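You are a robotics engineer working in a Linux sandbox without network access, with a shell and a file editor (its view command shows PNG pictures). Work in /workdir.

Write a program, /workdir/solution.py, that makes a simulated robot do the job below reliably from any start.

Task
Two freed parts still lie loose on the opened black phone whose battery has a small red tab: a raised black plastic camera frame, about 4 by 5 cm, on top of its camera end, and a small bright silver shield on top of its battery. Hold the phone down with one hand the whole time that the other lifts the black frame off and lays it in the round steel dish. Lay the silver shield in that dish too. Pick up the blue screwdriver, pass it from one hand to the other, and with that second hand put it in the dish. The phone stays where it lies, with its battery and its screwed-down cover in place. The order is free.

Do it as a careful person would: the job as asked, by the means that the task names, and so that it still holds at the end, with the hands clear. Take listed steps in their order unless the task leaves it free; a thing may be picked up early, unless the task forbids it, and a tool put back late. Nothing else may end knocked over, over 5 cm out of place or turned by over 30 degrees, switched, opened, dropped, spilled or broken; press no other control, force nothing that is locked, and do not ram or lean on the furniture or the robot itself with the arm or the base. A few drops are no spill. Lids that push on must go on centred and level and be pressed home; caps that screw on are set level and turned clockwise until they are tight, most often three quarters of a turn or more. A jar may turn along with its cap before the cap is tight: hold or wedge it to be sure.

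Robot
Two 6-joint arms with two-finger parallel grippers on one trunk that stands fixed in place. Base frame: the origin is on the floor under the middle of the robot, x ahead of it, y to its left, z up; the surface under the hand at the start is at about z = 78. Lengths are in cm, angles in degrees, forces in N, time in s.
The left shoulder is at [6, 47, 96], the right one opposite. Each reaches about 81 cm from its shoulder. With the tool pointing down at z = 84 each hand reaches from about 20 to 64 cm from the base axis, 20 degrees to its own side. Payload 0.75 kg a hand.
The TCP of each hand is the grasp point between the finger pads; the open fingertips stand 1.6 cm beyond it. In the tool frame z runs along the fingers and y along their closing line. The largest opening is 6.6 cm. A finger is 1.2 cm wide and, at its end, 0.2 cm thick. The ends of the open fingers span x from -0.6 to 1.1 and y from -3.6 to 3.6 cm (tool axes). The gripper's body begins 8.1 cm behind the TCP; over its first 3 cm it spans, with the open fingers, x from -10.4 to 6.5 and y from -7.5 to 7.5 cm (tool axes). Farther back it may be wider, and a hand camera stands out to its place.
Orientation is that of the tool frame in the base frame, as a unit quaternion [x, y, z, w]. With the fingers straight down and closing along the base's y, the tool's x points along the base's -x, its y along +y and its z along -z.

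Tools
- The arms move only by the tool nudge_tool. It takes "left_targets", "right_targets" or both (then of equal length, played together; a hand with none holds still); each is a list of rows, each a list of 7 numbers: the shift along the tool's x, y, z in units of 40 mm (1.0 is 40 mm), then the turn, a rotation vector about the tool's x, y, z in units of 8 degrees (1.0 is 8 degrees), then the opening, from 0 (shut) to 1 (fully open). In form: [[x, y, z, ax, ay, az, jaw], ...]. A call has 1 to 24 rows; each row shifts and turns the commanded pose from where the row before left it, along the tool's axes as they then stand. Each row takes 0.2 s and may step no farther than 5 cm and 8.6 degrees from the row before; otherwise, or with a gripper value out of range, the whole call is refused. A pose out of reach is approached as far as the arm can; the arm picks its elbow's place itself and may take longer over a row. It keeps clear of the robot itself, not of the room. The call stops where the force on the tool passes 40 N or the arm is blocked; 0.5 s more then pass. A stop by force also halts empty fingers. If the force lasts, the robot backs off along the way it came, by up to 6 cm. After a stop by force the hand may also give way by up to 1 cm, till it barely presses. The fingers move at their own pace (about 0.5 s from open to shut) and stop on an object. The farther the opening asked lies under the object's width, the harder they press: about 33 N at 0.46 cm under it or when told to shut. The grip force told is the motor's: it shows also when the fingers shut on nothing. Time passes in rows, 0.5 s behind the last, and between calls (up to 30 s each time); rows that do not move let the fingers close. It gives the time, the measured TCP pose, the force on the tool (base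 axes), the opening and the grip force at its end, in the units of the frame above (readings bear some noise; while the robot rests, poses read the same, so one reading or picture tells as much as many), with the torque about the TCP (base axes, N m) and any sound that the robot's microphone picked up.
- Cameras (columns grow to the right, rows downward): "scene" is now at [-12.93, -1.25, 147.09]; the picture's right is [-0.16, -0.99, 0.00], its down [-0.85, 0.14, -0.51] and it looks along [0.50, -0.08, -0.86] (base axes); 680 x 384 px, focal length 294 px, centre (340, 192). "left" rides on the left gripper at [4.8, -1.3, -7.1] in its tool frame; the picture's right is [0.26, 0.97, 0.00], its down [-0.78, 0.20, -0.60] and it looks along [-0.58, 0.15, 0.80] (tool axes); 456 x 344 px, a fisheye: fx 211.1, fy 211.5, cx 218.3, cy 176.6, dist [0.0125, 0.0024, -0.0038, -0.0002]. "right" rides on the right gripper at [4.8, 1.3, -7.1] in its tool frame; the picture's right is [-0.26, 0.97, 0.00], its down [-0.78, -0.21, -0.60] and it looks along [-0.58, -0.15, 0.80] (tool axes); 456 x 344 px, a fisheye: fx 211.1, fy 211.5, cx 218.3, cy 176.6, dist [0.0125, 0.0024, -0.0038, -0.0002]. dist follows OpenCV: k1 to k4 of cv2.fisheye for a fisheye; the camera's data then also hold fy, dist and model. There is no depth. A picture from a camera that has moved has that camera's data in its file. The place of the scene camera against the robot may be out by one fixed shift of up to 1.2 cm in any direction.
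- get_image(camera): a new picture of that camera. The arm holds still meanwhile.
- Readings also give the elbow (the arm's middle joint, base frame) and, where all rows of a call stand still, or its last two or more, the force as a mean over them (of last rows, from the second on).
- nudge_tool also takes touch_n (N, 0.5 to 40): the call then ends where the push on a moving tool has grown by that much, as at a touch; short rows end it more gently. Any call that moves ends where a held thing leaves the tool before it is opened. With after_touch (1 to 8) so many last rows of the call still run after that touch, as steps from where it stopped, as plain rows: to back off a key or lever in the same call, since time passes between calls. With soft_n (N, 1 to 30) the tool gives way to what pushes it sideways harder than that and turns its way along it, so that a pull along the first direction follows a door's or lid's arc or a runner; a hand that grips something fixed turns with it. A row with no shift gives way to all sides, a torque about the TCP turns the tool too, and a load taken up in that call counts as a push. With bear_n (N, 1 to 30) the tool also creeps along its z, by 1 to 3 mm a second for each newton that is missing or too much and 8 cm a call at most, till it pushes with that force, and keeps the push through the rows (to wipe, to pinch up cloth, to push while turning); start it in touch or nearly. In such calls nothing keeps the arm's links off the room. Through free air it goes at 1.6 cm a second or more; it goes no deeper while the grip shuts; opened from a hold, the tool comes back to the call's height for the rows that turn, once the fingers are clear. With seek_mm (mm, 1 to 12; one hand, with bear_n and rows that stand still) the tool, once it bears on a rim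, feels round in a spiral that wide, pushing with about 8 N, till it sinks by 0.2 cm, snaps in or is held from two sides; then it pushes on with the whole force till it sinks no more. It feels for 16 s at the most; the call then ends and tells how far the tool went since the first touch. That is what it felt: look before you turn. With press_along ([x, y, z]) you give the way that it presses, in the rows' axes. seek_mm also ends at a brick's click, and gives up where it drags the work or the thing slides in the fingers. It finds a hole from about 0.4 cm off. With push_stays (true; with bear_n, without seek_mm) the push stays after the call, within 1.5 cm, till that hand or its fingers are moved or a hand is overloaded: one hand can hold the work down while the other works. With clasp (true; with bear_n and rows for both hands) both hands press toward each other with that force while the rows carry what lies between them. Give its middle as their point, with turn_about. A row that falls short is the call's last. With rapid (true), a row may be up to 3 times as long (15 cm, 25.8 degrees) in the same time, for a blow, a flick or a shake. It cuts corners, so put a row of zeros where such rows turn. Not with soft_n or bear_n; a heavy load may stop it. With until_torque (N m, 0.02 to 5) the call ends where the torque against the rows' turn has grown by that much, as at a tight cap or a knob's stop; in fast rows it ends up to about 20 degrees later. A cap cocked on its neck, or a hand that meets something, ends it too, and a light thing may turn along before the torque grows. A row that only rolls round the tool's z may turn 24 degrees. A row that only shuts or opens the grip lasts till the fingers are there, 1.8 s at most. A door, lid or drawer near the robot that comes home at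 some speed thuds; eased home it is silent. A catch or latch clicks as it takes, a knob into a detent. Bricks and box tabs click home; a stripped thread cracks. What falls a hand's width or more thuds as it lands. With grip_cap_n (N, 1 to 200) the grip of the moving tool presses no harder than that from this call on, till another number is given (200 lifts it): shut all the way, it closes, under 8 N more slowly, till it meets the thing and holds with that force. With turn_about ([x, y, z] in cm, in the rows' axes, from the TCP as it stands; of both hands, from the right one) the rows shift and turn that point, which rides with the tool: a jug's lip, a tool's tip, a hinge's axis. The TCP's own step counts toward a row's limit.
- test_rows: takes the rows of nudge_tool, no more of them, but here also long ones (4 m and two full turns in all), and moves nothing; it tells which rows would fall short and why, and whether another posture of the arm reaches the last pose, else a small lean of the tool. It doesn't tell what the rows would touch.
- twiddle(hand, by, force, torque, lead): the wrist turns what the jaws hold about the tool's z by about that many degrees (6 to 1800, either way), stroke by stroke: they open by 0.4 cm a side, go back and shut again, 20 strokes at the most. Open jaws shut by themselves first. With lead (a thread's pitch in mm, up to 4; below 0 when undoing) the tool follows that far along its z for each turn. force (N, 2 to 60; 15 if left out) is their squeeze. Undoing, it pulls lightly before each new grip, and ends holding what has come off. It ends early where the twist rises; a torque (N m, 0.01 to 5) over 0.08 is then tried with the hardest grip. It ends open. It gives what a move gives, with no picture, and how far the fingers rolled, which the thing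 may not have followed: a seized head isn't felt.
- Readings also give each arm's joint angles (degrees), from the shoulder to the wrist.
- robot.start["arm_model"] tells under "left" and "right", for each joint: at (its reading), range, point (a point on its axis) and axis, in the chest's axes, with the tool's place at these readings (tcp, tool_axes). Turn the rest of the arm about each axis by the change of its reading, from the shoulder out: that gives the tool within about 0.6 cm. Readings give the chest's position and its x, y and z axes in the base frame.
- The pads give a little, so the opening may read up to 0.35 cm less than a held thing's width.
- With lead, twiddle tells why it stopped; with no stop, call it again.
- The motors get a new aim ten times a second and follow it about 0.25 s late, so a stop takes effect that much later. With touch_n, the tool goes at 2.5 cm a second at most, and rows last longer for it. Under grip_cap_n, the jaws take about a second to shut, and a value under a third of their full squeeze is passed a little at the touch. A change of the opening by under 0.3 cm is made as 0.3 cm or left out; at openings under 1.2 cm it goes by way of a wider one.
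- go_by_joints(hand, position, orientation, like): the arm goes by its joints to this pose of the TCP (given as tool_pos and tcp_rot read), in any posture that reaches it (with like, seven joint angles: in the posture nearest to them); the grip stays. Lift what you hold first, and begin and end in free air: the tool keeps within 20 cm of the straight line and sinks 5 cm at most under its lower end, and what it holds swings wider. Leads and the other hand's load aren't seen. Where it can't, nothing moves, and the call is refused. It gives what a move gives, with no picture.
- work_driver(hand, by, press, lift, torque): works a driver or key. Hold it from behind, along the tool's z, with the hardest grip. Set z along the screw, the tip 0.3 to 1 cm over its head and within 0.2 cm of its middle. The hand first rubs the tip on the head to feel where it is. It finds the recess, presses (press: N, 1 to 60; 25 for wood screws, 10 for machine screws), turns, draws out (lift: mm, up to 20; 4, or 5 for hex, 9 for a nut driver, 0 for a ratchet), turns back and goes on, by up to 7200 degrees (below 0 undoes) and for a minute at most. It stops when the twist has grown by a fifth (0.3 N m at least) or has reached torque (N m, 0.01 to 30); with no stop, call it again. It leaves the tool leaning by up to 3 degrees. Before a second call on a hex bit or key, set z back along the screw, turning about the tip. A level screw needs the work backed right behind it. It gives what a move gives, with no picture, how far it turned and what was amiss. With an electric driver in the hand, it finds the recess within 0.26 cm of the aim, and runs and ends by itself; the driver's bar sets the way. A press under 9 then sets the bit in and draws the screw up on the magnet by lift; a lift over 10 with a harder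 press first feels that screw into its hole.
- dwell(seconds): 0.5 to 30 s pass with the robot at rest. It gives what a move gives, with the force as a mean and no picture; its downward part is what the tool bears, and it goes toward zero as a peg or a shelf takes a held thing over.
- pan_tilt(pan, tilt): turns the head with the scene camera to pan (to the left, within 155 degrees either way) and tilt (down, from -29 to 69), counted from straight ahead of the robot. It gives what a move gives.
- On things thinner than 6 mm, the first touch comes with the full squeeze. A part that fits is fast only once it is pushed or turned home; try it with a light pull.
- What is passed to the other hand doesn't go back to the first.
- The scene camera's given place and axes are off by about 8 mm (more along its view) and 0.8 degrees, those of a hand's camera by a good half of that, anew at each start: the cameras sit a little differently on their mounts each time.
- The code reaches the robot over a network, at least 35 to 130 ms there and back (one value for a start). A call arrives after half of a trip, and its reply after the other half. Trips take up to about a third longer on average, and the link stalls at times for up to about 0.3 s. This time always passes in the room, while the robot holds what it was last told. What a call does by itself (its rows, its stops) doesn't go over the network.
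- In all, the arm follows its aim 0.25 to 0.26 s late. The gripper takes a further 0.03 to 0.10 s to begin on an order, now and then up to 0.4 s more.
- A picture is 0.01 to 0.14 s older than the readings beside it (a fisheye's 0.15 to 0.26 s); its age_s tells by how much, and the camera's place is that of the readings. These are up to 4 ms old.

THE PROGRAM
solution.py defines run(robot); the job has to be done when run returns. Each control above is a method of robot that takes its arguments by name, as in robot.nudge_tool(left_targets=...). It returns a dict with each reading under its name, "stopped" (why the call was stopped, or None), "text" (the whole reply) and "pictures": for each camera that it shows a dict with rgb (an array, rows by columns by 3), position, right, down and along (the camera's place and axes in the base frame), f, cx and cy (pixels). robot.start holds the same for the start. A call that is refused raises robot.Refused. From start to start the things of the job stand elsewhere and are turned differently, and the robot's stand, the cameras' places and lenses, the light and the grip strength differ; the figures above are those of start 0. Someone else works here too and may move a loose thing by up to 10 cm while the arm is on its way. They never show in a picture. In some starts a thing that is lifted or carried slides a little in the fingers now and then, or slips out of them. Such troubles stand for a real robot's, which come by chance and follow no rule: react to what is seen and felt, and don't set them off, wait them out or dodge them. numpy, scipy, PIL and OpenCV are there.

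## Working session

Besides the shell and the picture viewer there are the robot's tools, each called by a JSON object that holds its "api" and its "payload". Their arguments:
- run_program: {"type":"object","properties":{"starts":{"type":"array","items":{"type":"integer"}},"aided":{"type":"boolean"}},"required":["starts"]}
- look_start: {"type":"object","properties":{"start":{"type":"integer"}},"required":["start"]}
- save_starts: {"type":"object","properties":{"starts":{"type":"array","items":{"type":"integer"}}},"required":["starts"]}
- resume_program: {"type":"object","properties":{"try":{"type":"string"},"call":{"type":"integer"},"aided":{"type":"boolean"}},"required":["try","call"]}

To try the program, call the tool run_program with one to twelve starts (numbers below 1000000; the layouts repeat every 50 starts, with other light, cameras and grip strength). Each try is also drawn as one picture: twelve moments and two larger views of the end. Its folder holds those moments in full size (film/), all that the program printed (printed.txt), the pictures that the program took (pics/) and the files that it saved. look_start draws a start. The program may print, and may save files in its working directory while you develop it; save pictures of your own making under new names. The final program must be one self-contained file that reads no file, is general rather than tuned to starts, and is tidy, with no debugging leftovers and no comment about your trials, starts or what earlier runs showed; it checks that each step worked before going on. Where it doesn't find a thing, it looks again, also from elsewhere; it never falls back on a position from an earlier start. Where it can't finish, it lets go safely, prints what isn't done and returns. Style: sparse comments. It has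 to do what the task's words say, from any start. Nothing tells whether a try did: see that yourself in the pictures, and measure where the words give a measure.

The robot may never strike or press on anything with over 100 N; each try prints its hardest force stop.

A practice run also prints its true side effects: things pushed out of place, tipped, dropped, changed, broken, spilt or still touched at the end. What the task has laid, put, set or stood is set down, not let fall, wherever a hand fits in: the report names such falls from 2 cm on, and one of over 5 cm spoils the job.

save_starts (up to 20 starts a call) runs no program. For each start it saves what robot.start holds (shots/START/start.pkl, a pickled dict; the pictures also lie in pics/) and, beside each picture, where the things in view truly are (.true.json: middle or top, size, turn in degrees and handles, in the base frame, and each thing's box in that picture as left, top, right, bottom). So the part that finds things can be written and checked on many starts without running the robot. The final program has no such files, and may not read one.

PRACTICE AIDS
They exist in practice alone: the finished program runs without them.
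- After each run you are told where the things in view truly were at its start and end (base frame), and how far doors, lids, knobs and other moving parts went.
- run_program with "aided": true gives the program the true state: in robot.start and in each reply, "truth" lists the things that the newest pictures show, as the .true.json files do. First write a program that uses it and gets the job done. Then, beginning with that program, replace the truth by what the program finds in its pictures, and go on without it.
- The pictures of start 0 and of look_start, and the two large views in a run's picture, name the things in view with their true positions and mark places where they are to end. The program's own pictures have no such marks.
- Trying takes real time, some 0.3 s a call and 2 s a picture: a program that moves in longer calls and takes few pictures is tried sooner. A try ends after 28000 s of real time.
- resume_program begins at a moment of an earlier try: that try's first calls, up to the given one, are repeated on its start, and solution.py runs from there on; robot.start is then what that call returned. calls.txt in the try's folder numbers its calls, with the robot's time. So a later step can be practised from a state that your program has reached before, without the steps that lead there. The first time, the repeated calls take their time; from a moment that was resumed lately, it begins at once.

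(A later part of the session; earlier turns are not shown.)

```bash
cd /workdir && wc -l src/* && cat src/00_base.py src/30_arm.py
```

```text
  232 src/00_base.py
   81 src/10_fingers.py
  101 src/20_phone.py
   54 src/22_dish.py
  148 src/24_things.py
  259 src/30_arm.py
  231 src/35_bench.py
  402 src/40_job.py
 1508 total
"""Clear the loose parts off the opened phone and hand the screwdriver over into the dish.

Lengths are in cm and angles in degrees. Poses are 4 x 4 matrices; the pose of a hand is
that of the middle of its fingertip edge, with the tool's axes.
"""
import collections
import contextlib
import functools
import itertools

import cv2
import numpy as np
from numpy.linalg import inv, norm
from scipy.ndimage import map_coordinates
from scipy.optimize import least_squares, linprog
from scipy.spatial import ConvexHull, KDTree
from scipy.spatial.transform import Rotation

TABLE = 78.0
UP = np.array([0.0, 0.0, 1.0])
FLAT = np.array([1.0, 1.0, 0.0])
MAX_OPENING = 6.6
TIP = np.array([0.27, 0.0, 1.6])
TIP_HALF_WIDTH = 0.48
LENS_ANGLE = 1.08
WOOD = np.array([0.63, 0.485, 0.39])


class Trouble(Exception):
    """A step did not work out."""


class Unseen(Trouble):
    """A picture does not show what it should."""


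# ---------------------------------------------------------------- geometry

def combinations(*ranges):
    """One array for each range, such that together they run through all combinations."""
    return [values.ravel() for values in np.meshgrid(*ranges)]


def turn(axes, *angles):
    angles = np.stack(np.broadcast_arrays(*angles), -1)
    matrices = Rotation.from_euler(axes, angles.reshape(-1, len(axes)), degrees=True).as_matrix()
    return matrices.reshape(*angles.shape[:-1], 3, 3)


def pose(place=(0, 0, 0), axes=np.eye(3)):
    matrix = np.zeros(np.broadcast_shapes(np.shape(place)[:-1], axes.shape[:-2]) + (4, 4))
    matrix[..., :3, :3], matrix[..., :3, 3], matrix[..., 3, 3] = axes, place, 1
    return matrix


def small_move(x):
    return pose(x[:3], Rotation.from_rotvec(x[3:], degrees=True).as_matrix())


def apply(matrix, points):
    """One pose applied to any points, or a row of poses to one point."""
    if matrix.ndim > 2:
        return matrix[:, :3, :3] @ np.asarray(points, float) + matrix[:, :3, 3]
    return np.asarray(points, float) @ matrix[:3, :3].T + matrix[:3, 3]


def shifted(matrix, offset):
    return pose(offset) @ matrix


def raised(matrix, height):
    return shifted(matrix, UP * height)


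def backed(hand, distance):
    return hand @ pose(-UP * distance)


def twist(a, b):
    """Rotation vector from the axes of pose a to those of b, in a's axes."""
    return Rotation.from_matrix(a[:3, :3].T @ b[:3, :3]).as_rotvec(degrees=True)


def gap(a, b):
    return norm(a[:3, 3] - b[:3, 3]), norm(twist(a, b))


def heading(vector):
    return np.degrees(np.arctan2(vector[1], vector[0]))


def unit(vector):
    return vector / norm(vector, axis=-1, keepdims=True)


def across(vector):
    """Length as seen from above."""
    return np.hypot(vector[..., 0], vector[..., 1])


def best_first(costs):
    order = np.argsort(costs)
    return order[np.isfinite(costs[order])]


def hand_axes(yaw=0.0, pitch=0.0, roll=0.0):
    """Fingers down, the camera behind; pitch swings the fingertips ahead, roll to the left."""
    return turn('ZXY', yaw, roll, 180 - pitch)


def tips_on(spot, axes):
    """The hand whose fingertip edge rests on a spot with its lower corner."""
    edge = axes[..., 0]
    return pose(spot + edge * TIP_HALF_WIDTH * np.clip(8 * edge[..., 2:], -1, 1), axes)


# ---------------------------------------------------------------- cameras

def contrast(rgb, first, second):
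    return (rgb[..., first] - rgb[..., second]) / (rgb[..., first] + rgb[..., second] + 0.1)


def ramp(value, zero, one):
    return np.clip((value - zero) / (one - zero), 0, 1)


def balanced(rgb):
    """The picture without its camera's exposure and colour cast, judged by the wood."""
    wood = (np.abs(contrast(rgb, 0, 2) - 0.27) < 0.15) & (contrast(rgb, 0, 1) > 0.04) & (rgb[..., 0] > 0.3)
    return rgb * (WOOD / np.median(rgb[wood], axis=0)).astype(np.float32) if wood.sum() > 500 else rgb


class View:
    """A picture with the pose of its camera (x right, y down, z ahead)."""

    def __init__(self, picture, camera=None):
        self.picture = picture
        self.rgb = balanced(np.asarray(picture['rgb'], np.float32) / 255)
        self.focal = np.array([picture['f'], picture.get('fy', picture['f'])])
        self.centre = np.array([picture['cx'], picture['cy']])
        self.fisheye = picture['dist'] if picture.get('model') == 'fisheye' else None
        if camera is None:
            axes = np.array([picture['right'], picture['down'], picture['along']]).T
            camera = pose(picture['position'], Rotation.from_matrix(axes).as_matrix())
        self.camera = camera
        rows, columns = np.indices(self.rgb.shape[:2])
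        off_centre = np.hypot(columns - self.centre[0], rows - self.centre[1]) / self.focal[0]
        self.free = (off_centre < (np.inf if self.fisheye is None else LENS_ANGLE)).astype(np.float32)

    def stretch(self, angle):
        return np.polyval([*self.fisheye[::-1], 1], angle ** 2)

    def project(self, points, camera=None):
        q = apply(inv(self.camera if camera is None else camera), points)
        if self.fisheye is None:
            return q[..., :2] / np.maximum(q[..., 2:], 1e-3) * self.focal + self.centre
        radius = np.hypot(q[..., 0], q[..., 1]) + 1e-9
        angle = np.minimum(np.arctan2(radius, q[..., 2]), 1.5)
        return q[..., :2] * (angle * self.stretch(angle) / radius)[..., None] * self.focal + self.centre

    def rays(self, pixels):
        m = (np.asarray(pixels, float) - self.centre) / self.focal
        radius = norm(m, axis=-1, keepdims=True) + 1e-9
        angle = np.arctan(radius) if self.fisheye is None else radius
        if self.fisheye is not None:
            for _ in range(5):
                angle = radius / self.stretch(angle)
        return np.concatenate([m * np.sin(angle) / radius, np.cos(angle)], -1) @ self.camera[:3, :3].T

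    def on_level(self, points, z):
        """Where the lines of sight through the points reach a height."""
        eye = self.camera[:3, 3]
        return eye + (points - eye) * (z - eye[2]) / (points[..., 2:] - eye[2])

    def sample(self, points, camera=None):
        """Colours at a grid of points, and whether each is in free view."""
        u, v = np.moveaxis(self.project(points, camera).astype(np.float32), -1, 0)
        return cv2.remap(self.rgb, u, v, cv2.INTER_LINEAR), cv2.remap(self.free, u, v, cv2.INTER_LINEAR)


def plane_grid(half_x, half_y, cell):
    x, y = np.meshgrid(np.arange(-half_x, half_x + 1e-6, cell), np.arange(-half_y, half_y + 1e-6, cell))
    return np.stack([x, y, np.zeros_like(x)], -1)


def blur(image, sigma):
    return cv2.GaussianBlur(image.astype(np.float32), (0, 0), sigma)


def correlate(image, seen, template):
    """Normalised correlation over the seen pixels only."""
    def total(a, b):
        return cv2.matchTemplate(a.astype(np.float32), b.astype(np.float32), cv2.TM_CCORR)

    ones = np.ones_like(template)
    count = total(seen, ones) + 1e-3
    mean_i, mean_t = total(image * seen, ones) / count, total(seen, template) / count
    spread_i = total(image ** 2 * seen, ones) / count - mean_i ** 2
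    spread_t = total(seen, template ** 2) / count - mean_t ** 2
    score = (total(image * seen, template) / count - mean_i * mean_t) / np.sqrt(np.maximum(spread_i * spread_t, 1e-6))
    return score * np.minimum(1, count / (0.4 * template.size))


def find_edges(image, pixels, normals, reach):
    """The steepest rise in brightness along each normal, and its height."""
    steps = np.arange(-reach - 1, reach + 1.01, 0.25)
    line = pixels[:, None] + normals[:, None] * steps[:, None]
    values = map_coordinates(image, [line[..., 1], line[..., 0]], order=1, mode='nearest')
    rise = values[:, 8:] - values[:, :-8]
    best = np.clip(rise.argmax(1), 1, rise.shape[1] - 2)
    before, peak, after = (rise[np.arange(len(rise)), best + k] for k in (-1, 0, 1))
    fraction = np.clip(0.5 * (before - after) / np.minimum(before - 2 * peak + after, -1e-9), -1, 1)
    return pixels + normals * (steps[best + 4] + 0.25 * fraction)[:, None], peak


def fit_outline(image, free, outline, leeway, reaches, least_rise):
    """Fit the parameters of outline(x) to edges. Also gives the share of seen points that agree."""
    x = np.zeros(len(leeway))
    for reach in reaches:
        edges, rise = find_edges(image, *outline(x), reach)
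        seen = map_coordinates(free, edges[:, ::-1].T, order=0) > 0.5
        clear = seen & (rise > least_rise)

        def misfit(x):
            pixels, normals = outline(x)
            return np.r_[((edges - pixels) * normals).sum(1) * clear, x / leeway]

        fit = least_squares(misfit, x, loss='cauchy', f_scale=max(reach / 10, 0.4), x_scale=leeway)
        x = fit.x
    return x, np.sum(clear & (np.abs(fit.fun[:len(clear)]) < 1.0)) / max(seen.sum(), 0.35 * len(seen))


# ---------------------------------------------------------------- the arms

class Arm:
    """One arm. Its readings are off, so it keeps a correction that the hand camera updates."""

    def __init__(self, robot, name):
        self.robot, self.name = robot, name
        self.side = 1 if name == 'left' else -1
        self.partner = self.exit = None
        model = robot.start['arm_model'][name]
        shoulder, elbow, wrist, tcp = np.array([*(model['point'][i] for i in (1, 3, 5)), model['tcp']])
        self.shoulder = shoulder + robot.start['chest position']
        self.upper, self.fore = norm(elbow - shoulder), norm(wrist - elbow)
        self.wrist = -TIP - UP * norm(tcp - wrist)
        self.slip, self.lean, self.spin = np.zeros(3), np.eye(3), np.eye(3)
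        # Each joint stays behind its command by a sag and, along its way, by a friction term.
        self.lag = np.array([[0, 0.15], [-0.68, 1.05], [0.3, 0.45], [0.08, 0.12], [-0.27, 0.25], [0.03, 0.2]])
        self.doubt = np.tile(np.diag([0.03, 0.015]), (6, 1, 1))
        self.read(robot.start)
        self.command = self.reading
        self.adrift = False
        self.jaw = MAX_OPENING
        self.load = self.held = self.width = None
        self.setbacks = 0
        view = View(robot.start['pictures'][name])
        given = inv(self.reading) @ view.camera
        mount, quality = fit_mount(view, given, self.opening)
        self.mount = mount if quality > 0.6 else given
        say('mount', name, round(quality, 2))  # DEBUG

    # ------------------------------------------------------------ where it is

    def read(self, reply):
        axes = Rotation.from_quat(reply[self.name + '_tcp_rot']).as_matrix()
        self.reading = pose(reply[self.name + '_tool_pos'], axes) @ pose(TIP)
        self.opening = reply[self.name + '_grip_width']
        self.force = np.array(reply.get(self.name + '_mean force', reply[self.name + '_wrist_force']))  # DEBUG

    def note(self, reply):
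        """Take in a reply for both arms; raises Trouble if it tells of a stop or a lost load."""
        trouble = reply['stopped']
        for arm in (self, self.partner):
            arm.read(reply)
            if reply['stopped']:
                arm.command = arm.reading
            if arm.load and arm.opening < arm.width - 0.45:
                trouble = f'the {arm.load.name} slipped out of the {arm.name} hand'
                arm.let_go()
        if trouble:
            raise Trouble(trouble)

    def let_go(self):
        self.load.guess = (self.pose @ self.held)[:3, 3]
        self.load = None

    @property
    def pose(self):
        return pose(self.reading[:3, 3] + self.slip, self.lean @ self.reading[:3, :3] @ self.spin)

    @property
    def place(self):
        return self.pose[:3, 3]

    def points(self):
        """The hand and its load, in the hand's frame."""
        points = hand_points(round(self.opening, 1))
        return np.r_[points, apply(self.held, self.load.body)] if self.load else points

    def space(self):
        return KDTree(apply(self.pose, self.points()))

    def as_read(self, target):
        return pose(target[..., :3, 3] - self.slip, self.lean.T @ target[..., :3, :3] @ self.spin.T)

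    def correct(self, true_pose):
        self.slip = true_pose[:3, 3] - self.reading[:3, 3]
        self.lean = Rotation.from_rotvec(np.cross(self.reading[:3, 2], true_pose[:3, 2])).as_matrix()
        self.spin = (self.lean @ self.reading[:3, :3]).T @ true_pose[:3, :3]

    def look(self):
        self.note(self.robot.dwell(seconds=0.5))
        view = View(self.robot.get_image(camera=self.name)['pictures'][self.name], self.pose @ self.mount)
        for part in hand_parts(self.opening)[:4]:
            hide(view, apply(self.pose, part))
        keep(self.name, view, self)  # DEBUG
        return view

    # ------------------------------------------------------------ its joints

    def joints(self, hand):
        """Waist, upper arm from upright, elbow, and the wrist's roll, bend and roll."""
        x, y, z = (apply(hand, self.wrist) - self.shoulder).T
        out = np.hypot(x, y)
        a, b = self.upper, self.fore
        span = np.clip(np.hypot(out, z), abs(a - b) + 1, a + b - 1e-6)
        at_shoulder, elbow = np.degrees(np.arccos([(a * a + span * span - b * b) / (2 * a * span),
                                                   (span * span - a * a - b * b) / (2 * a * b)]))
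        waist, lean = heading((x, y)), heading((z, out)) - at_shoulder
        m = (turn('YZ', 90 - lean - elbow, -waist) @ hand[..., :3, :3] @ turn('y', -90)).T
        return np.array([waist, lean, elbow, heading((-m[0, 2], m[0, 1])),
                         np.degrees(np.arccos(np.clip(m[0, 0], -1, 1))), heading((m[2, 0], m[1, 0]))])

    def hand_at(self, joints):
        waist, lean, elbow = joints[:3]
        forearm = turn('ZY', waist, lean + elbow - 90)
        axes = forearm @ turn('XYX', *joints[3:]) @ turn('y', 90)
        wrist = self.shoulder + self.upper * turn('ZY', waist, lean)[:, 2] + self.fore * forearm[:, 0]
        return pose(wrist - axes @ self.wrist, axes)

    def effort(self, target):
        """0 where the arm holds the pose at ease, 4 at its limits and infinite beyond them."""
        _, lean, elbow, roll, bend, spin = self.joints(self.as_read(target))
        strain = np.max([0 * lean, (lean - 66) / 12, (56 - elbow) / 32, (elbow - 140) / 20, (abs(roll) - 70) / 60,
                         (35 - bend) / 23, (bend - 105) / 15, (abs(spin) - 145) / 22], axis=0)
        return np.where(strain < 1, 4 * strain ** 2 + (spin / 250) ** 2, np.inf)

    def drawn_in(self, hand):
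        out = apply(hand, self.wrist) - self.shoulder
        return shifted(hand, -unit(out) * max(0, norm(out) - (self.upper + self.fore - 1)))

    def path(self, start, end, step):
        """Straight for the fingertips, while the hand turns as its joints would turn it."""
        first, last = self.joints(start), self.joints(end)
        length, angle = gap(start, end)
        count = int(np.ceil(max(length / step, angle / 6, np.abs(last - first).max() / 6, 1)))
        return [self.drawn_in(pose(start[:3, 3] + (end[:3, 3] - start[:3, 3]) * share,
                                   self.hand_at(first + (last - first) * share)[:3, :3]))
                for share in np.arange(1, count + 1) / count]

    def commands(self, path):
        """Poses to command so that the joints, for all their friction, follow the path."""
        anchor = self.joints(self.reading)
        lead = self.joints(self.command) - anchor
        lead = np.clip(lead, self.lag @ [1, -1], self.lag @ [1, 1])
        way = np.zeros(6)
        result = []
        for point in path:
            joints = self.joints(point)
            moving = np.abs(joints - anchor) > 0.06
            way[moving] = np.sign(joints - anchor)[moving]
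            lead[moving] = (self.lag[:, 0] + way * self.lag[:, 1])[moving]
            anchor[moving] = joints[moving]
            result.append(self.hand_at(joints + lead))
        return result, way

    def learn_lag(self, before, way):
        after = self.joints(self.reading)
        if self.adrift:
            self.command = pose(self.hand_at(after + self.lag[:, 0] + way * self.lag[:, 1])[:3, 3], self.command[:3, :3])
            self.doubt[:, 0, 0] += 0.05
            self.adrift = False
            return
        lag = np.clip(self.joints(self.command) - after, -3, 3)
        stuck = (lag - self.lag[:, 0]) * way > self.lag[:, 1] + 0.2
        for j in np.flatnonzero(((after - before) * way > 0.15) | stuck & (way != 0)):
            row = np.array([1, way[j]])
            self.doubt[j] += np.diag([0.003, 0.0005])
            gain = self.doubt[j] @ row / (row @ self.doubt[j] @ row + 0.06)
            self.lag[j] += gain * (lag[j] - row @ self.lag[j])
            self.doubt[j] -= np.outer(gain, row @ self.doubt[j])

    # ------------------------------------------------------------ moving

    def play(self, commands, rest=0, **options):
        poses = [self.command]
        for goal in commands:
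            start = poses[-1]
            length, angle = gap(start, goal)
            count = int(np.ceil(max(length / 4.4, angle / 8.2, 1)))
            poses += [pose(start[:3, 3] + (goal[:3, 3] - start[:3, 3]) * k / count,
                           start[:3, :3] @ Rotation.from_rotvec(twist(start, goal) * k / count, True).as_matrix())
                      for k in range(1, count + 1)]
        poses += poses[-1:] * rest
        for first in range(0, len(poses) - 1, 24):
            part = poses[first:first + 25]
            tools = [p @ pose(-TIP) for p in part]
            rows = [[*(inv(a) @ b)[:3, 3] / 4, *twist(a, b) / 8, self.jaw / MAX_OPENING] for a, b in zip(tools, tools[1:])]
            try:
                reply = self.robot.nudge_tool(**{self.name + '_targets': np.round(rows, 5).tolist()}, **options)
            except self.robot.Refused as refusal:
                raise Trouble(f'a move was refused: {refusal}') from refusal
            self.command = part[-1]
            self.note(reply)
            if 'as far as the arm can' in reply['text']:
                self.command = self.reading
                raise Trouble(f'the {self.name} arm fell short')

    def move(self, *targets, step=2.5, free=True):
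        """Through the targets, to the last one. In free air it learns the joints' lag."""
        path = [self.reading]
        for target in targets:
            path += self.path(path[-1], self.drawn_in(self.as_read(target)), step)
        before = self.joints(self.reading)
        commands, way = self.commands(path[1:])
        self.play(commands, rest=2)
        say('move', self.name, 'to', targets[-1][:3, 3], 'off', self.place - targets[-1][:3, 3], round(gap(self.pose, targets[-1])[1], 1), 'F', self.force, 'w', self.opening, 'effort', self.effort(targets[-1]).round(2))  # DEBUG
        if free:
            self.learn_lag(before, way)

    def back_out(self):
        """Leave a tight place the way it came."""
        way, self.exit = self.exit, None
        if way is not None:
            self.move(way, step=0.8)

    def settle(self, target, within=0.25, step=1.0):
        """Move to a target, and again while the fingertips are off it."""
        aim = target
        for attempt in range(4):
            self.move(aim, step=step)
            error = self.place - target[:3, 3]
            if across(error) < within and abs(error[2]) < 2 * within:
                return
            if attempt:
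                aim = shifted(aim, -0.8 * error)

    def leaning(self, hand, angle):
        """Shoulder and elbow turned on as a load from above would turn them: about 5 N a degree."""
        return self.hand_at(self.joints(hand) + angle * np.array([0, 1, 0.3, 0, 0, 0]))

    def touch_down(self, target):
        """Lower the fingertips to a surface near the target's height, until they bear on it lightly."""
        self.move(raised(target, 0.05), step=0.3, free=False)
        for _ in range(5):
            before = self.place[2]
            self.play([self.leaning(self.command, share) for share in (0.25, 0.5)], rest=1)
            say('press', self.name, self.place - target[:3, 3], 'F', self.force)  # DEBUG
            if before - self.place[2] < 0.2:
                return
        raise Trouble('the fingertips met nothing')

    def keep_pressing(self, force):
        way = unit(self.leaning(self.reading, 1)[:3, 3] - self.reading[:3, 3]) @ self.reading[:3, :3]
        self.adrift = True
        self.play([], 5, bear_n=force, push_stays=True, press_along=way.round(4).tolist())
        say('bear', self.name, self.place, self.force)  # DEBUG

    def set_jaw(self, opening, squeeze=20):
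        self.jaw = float(np.clip(opening, 0, MAX_OPENING))
        for _ in range(4):
            before = self.opening
            self.play([], 4, grip_cap_n=squeeze)
            if abs(self.opening - self.jaw) < 0.2 or abs(self.opening - before) < 0.05:
                break
        say('jaw', self.name, opening, self.opening)  # DEBUG

    def grasp(self, thing, held, width):
        """Shut on a thing and check that the fingers stop at its width."""
        with contextlib.suppress(Trouble):
            self.set_jaw(0, thing.squeeze)
        if not -0.3 < self.opening - width < 0.45:
            found = self.opening
            self.set_jaw(width + 1.2)
            raise Trouble(f'the {self.name} hand missed the {thing.name} (opening {found} cm)')
        self.load, self.held, self.width, self.setbacks = thing, held, self.opening, 0
        thing.pose = None
        thing.tried.clear()
```

```bash
cd /workdir && cat src/35_bench.py
```

```text
# ---------------------------------------------------------------- the bench

BASE_PLATE = (18.2, 83.5)
Grasp = collections.namedtuple('Grasp', 'x yaw pitch width opening way_out')
Sighting = collections.namedtuple('Sighting', 'score pose')


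def best_of(sightings):
    return max(sightings, key=lambda sighting: sighting.score, default=Sighting(0, None))


class Bench:
    """Where things lie, and the poses that follow from it for the hands."""

    def __init__(self):
        self.phone = self.dish = None
        self.frame, self.shield, self.driver = self.things = Frame(), Shield(), Driver()

    def in_dish(self, place):
        return across(place - self.dish) < FLOOR_RADIUS

    def move_dish(self, dish):
        for thing in self.things:
            if thing.pose is not None and self.in_dish(thing.pose[:3, 3]):
                thing.lies(shifted(thing.pose, dish - self.dish))
        self.dish = dish

    def level(self, points, ignored):
        """Height of whatever lies under a cluster of points."""
        if self.in_dish(points.reshape(-1, 3).mean(0)):
            height = dish_inside(across(points - self.dish) - 0.1)
        else:
            height = np.where(outside(apply(inv(self.phone), points), *PHONE_SHAPE) < 0, PHONE_TOP, TABLE)
        for thing in self.things:
            if thing is not ignored and thing.pose is not None:
                over = outside(apply(inv(thing.pose), points * FLAT + UP * thing.pose[2, 3]), *thing.shape) < 0
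                height = np.maximum(height, over * (thing.pose[2, 3] + thing.thickness / 2))
        return height

    def resting(self, thing, guess):
        """The pose in which a thing comes to rest there, tilted if it lies across an edge."""
        flat = pose(guess[:3, 3] * FLAT, turn('z', heading(guess[:3, 0])))
        needed = self.level(apply(flat, thing.body), thing) - thing.body[:, 2]
        z, *slopes = linprog([1, 0, 0], -np.c_[np.ones_like(needed), thing.body[:, :2]], -needed,
                             bounds=[(0, None), (-0.4, 0.4), (-0.4, 0.4)]).x
        return flat @ pose(UP * z, turn('yx', *np.degrees(np.arctan(slopes)) * [-1, 1]))

    def room(self, hand, points, other_hand=None):
        """Distance of a hand from the dish, the robot's base plate and the other hand, and of its body from the bench."""
        placed = apply(hand, points)
        room = min(dish_clearance(placed, self.dish), np.maximum(*(placed[:, ::2] - BASE_PLATE).T).min(),
                   placed[points[:, 2] < -5, 2].min() - PHONE_TOP)
        if other_hand is not None:
            room = min(room, other_hand.query(placed[::2], distance_upper_bound=5)[0].min() - 0.8)
        return room

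    # ------------------------------------------------------------ recognising things

    def backdrop(self, thing, view, points):
        """The colours to expect without the thing, and where it can be told from them."""
        on_phone = apply(inv(self.phone), view.on_level(points, PHONE_TOP))
        phone = draw_phone(on_phone, norm(points[0, 1] - points[0, 0]))
        at_rim, at_floor = (across(view.on_level(points, z) - self.dish) for z in (RIM_LEVEL, FLOOR_LEVEL))
        usable = (((at_rim > RIM_RADIUS + 0.3) & (at_floor > FLOOR_RADIUS + 0.2))
                  | ((at_rim < RIM_RADIUS - 0.3) & (at_floor < FLOOR_RADIUS + 0.5)))
        if thing is not self.driver:
            usable &= (BASE_PLATE[0] + 3 < points[..., 0]) & (points[..., 0] < self.dish[0] + RIM_RADIUS + 3)
        if thing is self.shield:
            usable &= cv2.dilate(phone * (outside(on_phone, *PHONE_SHAPE) < -0.5), np.ones((3, 3))) < 0.7
        if thing is self.shield and self.frame.pose is not None:
            on_frame = apply(inv(self.frame.pose), view.on_level(points, self.frame.pose[2, 3]))
            usable &= outside(on_frame, *self.frame.window) > 0.3
        return np.dstack([phone] * 3), usable

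    def track(self, view, thing, guess, reach):
        """A sighting of a thing close to a guessed pose."""
        backdrop = functools.partial(self.backdrop, thing)
        for reach, yaws in ((reach, range(-12, 13, 4)), (0.4, range(-3, 4))):
            level = self.resting(thing, guess)[2, 3]
            guess = self.resting(thing, pose(view.on_level(guess[:3, 3], level), guess[:3, :3]))
            guess, score = thing.match(view, guess, reach, yaws, 0.07, backdrop)
        say('track', thing.name, guess[:3, 3], round(heading(guess[:3, 0])), 'up', guess[2, :2], 'score', round(score, 2), verdict(self, thing, guess))  # DEBUG
        return Sighting(score + thing.allowance_on_steel * self.in_dish(guess[:3, 3]), self.resting(thing, guess))

    def search(self, view, thing, spot, reach):
        """The best sighting of a thing that lies any way round."""
        guess, _ = thing.match(view, pose(spot * FLAT + UP * PHONE_TOP), reach, range(0, 360, 10), 0.15,
                               functools.partial(self.backdrop, thing))
        return best_of(self.track(view, thing, guess @ pose(axes=turn('z', flip)), 0.9) for flip in (0, 180))

    # ------------------------------------------------------------ planning

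    def viewpoint(self, arm, spot):
        """A pose from which the hand's camera sees a spot well, or None."""
        outward = spot - arm.shoulder
        yaw, pitch, short, height = combinations(np.arange(-90, 91, 15), np.arange(0, 46, 5), (-1, 2, 5), (7, 10))
        places = spot * FLAT - short[:, None] * unit(outward * FLAT) + (TABLE + height)[:, None] * UP
        hands = pose(places, hand_axes(heading(outward) + yaw, pitch))
        cost = arm.effort(hands) + pitch / 30 + np.abs(yaw) / 300 + np.abs(short) / 6 + height / 5
        other = arm.partner.space()
        return next((hands[i] for i in best_first(cost) if self.room(hands[i], hand_points(MAX_OPENING), other) > 1.5), None)

    def pinch(self, thing, grasp):
        """The hand's pose for a grasp, and how far the fingertips then reach down the thing's sides."""
        spot = apply(thing.pose, (grasp.x, 0, 0))
        facing = heading(thing.pose[:3, 0]) + grasp.yaw
        swept = box((-0.3, 0.3), np.outer((-0.5, 0.5), (grasp.width, grasp.opening + 0.6)).ravel(), [0])
        level = self.level(spot + swept @ turn('z', facing).T, thing).max()
        slant = abs(turn('z', facing)[:, 1] @ thing.pose[:3, 2]) * grasp.width / 2
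        return (tips_on(spot * FLAT + UP * level, hand_axes(facing, grasp.pitch)),
                spot[2] + thing.thickness / 2 - slant - level)

    def grasps(self, arm, thing, grips):
        """The ways to pinch a thing where it lies, with their costs, the handiest first."""
        options = []
        for (x, yaw, width, cost), flip, pitch in itertools.product(grips, (0, 180), range(-30, 46, 5)):
            for play in (1.8, 1.2, 0.7):
                grasp = Grasp(x, yaw + flip, pitch, width, min(width + play, MAX_OPENING), UP)
                hand, bite = self.pinch(thing, grasp)
                shallow = np.clip(1 - bite / thing.thickness, 0, 2)
                tight = 1.8 + width - grasp.opening
                options.append((cost + abs(pitch) / 40 + tight + 3 * shallow + thing.tried[x, yaw] / 2, grasp, hand))
        costs, grasps, hands = zip(*options)
        costs = costs + arm.effort(np.array(hands))
        other = arm.partner.space()
        given = set()
        for i in best_first(costs):
            grasp, hand = grasps[i], hands[i]
            lifted = apply(inv(hand) @ thing.pose, thing.body)
            for way_out in (UP, unit(UP + 0.7 * unit((hand[:3, 3] - self.dish) * FLAT))):
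                way = [shifted(hand, way_out * distance) for distance in (0, 2, 4, 6)]
                if grasp[:3] in given or np.isinf(arm.effort(way[-1])):
                    break
                room = min(self.room(step, hand_points(grasp.opening), other) for step in way)
                if room > 0.4 and all(dish_clearance(apply(step, lifted), self.dish) > 0.2 for step in way[1:]):
                    given.add(grasp[:3])
                    yield costs[i] + max(0, 1.8 - room), grasp._replace(way_out=way_out), hand

    def holding(self, arm):
        """The cost and pose for pressing shut fingers on the phone's lower end, out of the other hand's way."""
        y, yaw, pitch, roll = combinations((-2.3, 2.3), np.arange(-90, 91, 30), np.arange(0, 46, 5), np.arange(-40, 41, 10))
        hands = self.phone @ tips_on(np.c_[0 * y - 6.3, y, 0 * y], hand_axes(yaw, pitch, roll))
        costs = arm.effort(hands) + arm.effort(raised(hands, 6)) + np.where(hands[:, 2, 2] < -0.6, 1 + hands[:, 2, 2], np.inf)
        points = hand_points(0)[::5]
        usable = [i for i in best_first(costs) if self.room(hands[i], points) > 1.3
                  and self.level(hands[i, :3, 3] + plane_grid(0.8, 0.8, 0.8), None).max() < PHONE_TOP + 0.05]
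        best = (np.inf, None)
        for cost, grasp, hand in itertools.islice(self.grasps(arm.partner, self.frame, self.frame.grips), 30):
            if cost > best[0]:
                break
            taken = KDTree(np.concatenate([apply(raised(hand, z), hand_points(grasp.opening)[::2]) for z in (0, 3, 6)]))
            for i in usable:
                if cost + costs[i] < best[0]:
                    apart = min(taken.query(apply(hands[i], points), distance_upper_bound=4)[0].min(), 4)
                    total = cost + costs[i] + (4 - apart) ** 2 / 2
                    if apart > 2 and total < best[0]:
                        best = (total, hands[i])
        return best

    def picking(self, arm, thing, grips, onward):
        """The cost and grasp that are best together with onward(held, width), the cost of what follows."""
        options = [(cost + onward(inv(hand) @ thing.pose, grasp.width), grasp)
                   for cost, grasp, hand in itertools.islice(self.grasps(arm, thing, grips), 10)]
        return min(options, key=lambda option: option[0], default=(np.inf, None))

    def laying(self, arm, thing, held, opening):
        """The cost and the hand's pose for setting a held thing down in the dish."""
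        spots = (plane_grid(3, 2, 0.5) * [1, 1.5, 1]).reshape(-1, 1, 3)
        options = []
        for axes in hand_axes(0, *combinations(np.arange(0, 56, 5), np.arange(-30, 31, 15))):
            load, hand = ((points - held[:3, 3]) @ axes.T for points in (apply(held, thing.body), hand_points(opening)))
            load, hand = load + spots, hand[hand[:, 2] < 5] + spots
            height = np.maximum((dish_inside(across(load) + 0.1) - load[..., 2]).max(1),
                                (dish_outline(across(hand)) - hand[..., 2]).max(1))
            middles = spots[:, 0] + height[:, None] * UP
            options.append(pose(middles - axes @ held[:3, 3], axes)[height < min(height.min() + 1.5, RIM_LEVEL - 0.3)])
        facings = pose(self.dish * FLAT, turn('z', heading(self.dish - arm.shoulder) + np.arange(-60, 61, 10)))
        hands = (facings[:, None] @ np.concatenate(options)).reshape(-1, 4, 4)
        middles = apply(hands, held[:3, 3])
        fall = middles[:, 2] - FLOOR_LEVEL - thing.thickness / 2
        cost = arm.effort(hands) + arm.effort(raised(hands, 6)) / 2 + fall + 5 * np.maximum(fall - 1.5, 0) + 0.05 * across(middles - self.dish)
        best = best_first(cost)[:1500]
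        if not len(best):
            return np.inf, None
        lowest = np.r_[apply(held, thing.body), box((-0.5, 0.5), (-opening / 2 - 0.5, opening / 2 + 0.5), [0])]
        points = lowest @ hands[best, :3, :3].transpose(0, 2, 1) + hands[best, None, :3, 3]
        level = self.level(points, thing)
        crowded = level > dish_inside(across(points - self.dish)) + 0.02
        cost = cost[best] + 2 * crowded.mean(1) + crowded[:, -4:].any(1)
        i = cost.argmin()
        return cost[i], raised(hands[best[i]], max(0, (level - points[..., 2])[i].max()))

    def free_spot(self):
        """Bare wood beside the phone."""
        return self.phone[:3, 3] * FLAT + (-3, -11, TABLE)

    def leaving(self, arm):
        """The hand's pose for setting its load down on the bare bench."""
        axes = hand_axes(*combinations(np.arange(-90, 91, 15), np.arange(-30, 56, 5)))
        height = -(axes[:, 2] @ (arm.points() - arm.held[:3, 3]).T).min(1)
        hands = pose(self.free_spot() + height[:, None] * UP - axes @ arm.held[:3, 3], axes)
        return hands[np.argmin(arm.effort(hands) + height)]

    def taking(self, taker):
        """Grips near the screwdriver's butt, in its frame, with the cost of laying it down from them."""
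        grips = [pose((x, 0, 0), hand_axes(0, pitch)) @ pose(UP * 0.9) for x in (-3, -2) for pitch in (25, 35, 45, 55)]
        return [(self.laying(taker, self.driver, inv(grip), 1.6)[0], grip) for grip in grips]

    def meeting(self, giver, held, takings):
        """The cost, the screwdriver's pose and the taker's grip on it for the handover."""
        taker = giver.partner
        taken = KDTree(apply(inv(held), hand_points(2.5)))
        x, y, yaw, tilt, roll = combinations((0, 4), (-3, 0, 3), np.arange(-60, 61, 15), np.arange(-30, 31, 15), np.arange(-90, 91, 15))
        drivers = pose(self.free_spot() + np.c_[x, y, 0 * x + 9], turn('ZYX', yaw, tilt, roll))
        givers = drivers @ inv(held)
        giving = giver.effort(givers) + giver.effort(backed(givers, 5)) / 2 + np.abs(tilt) / 100
        best = (np.inf, None, None)
        for (laying, grip), angle in itertools.product(takings, (60, 75, 90, 105)):
            grip = pose(axes=turn('x', angle * giver.side)) @ grip
            apart = taken.query(apply(grip, hand_points(4)), distance_upper_bound=3)[0].min()
            if apart < 1.6 or laying > best[0]:
                continue
            takers = drivers @ grip
            cost = (laying + max(0, 3 - apart) + giving + taker.effort(takers) + taker.effort(backed(takers, 7)) / 2
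                    + 2 * (1 + takers[:, 2, 2]))
            for i in best_first(cost)[:20]:
                if cost[i] < best[0] and min(self.room(hand, hand_points(4)) for hand in (givers[i], takers[i], backed(takers[i], 7), backed(givers[i], 5))) > 2:
                    best = (cost[i], drivers[i], grip)
        return best
```

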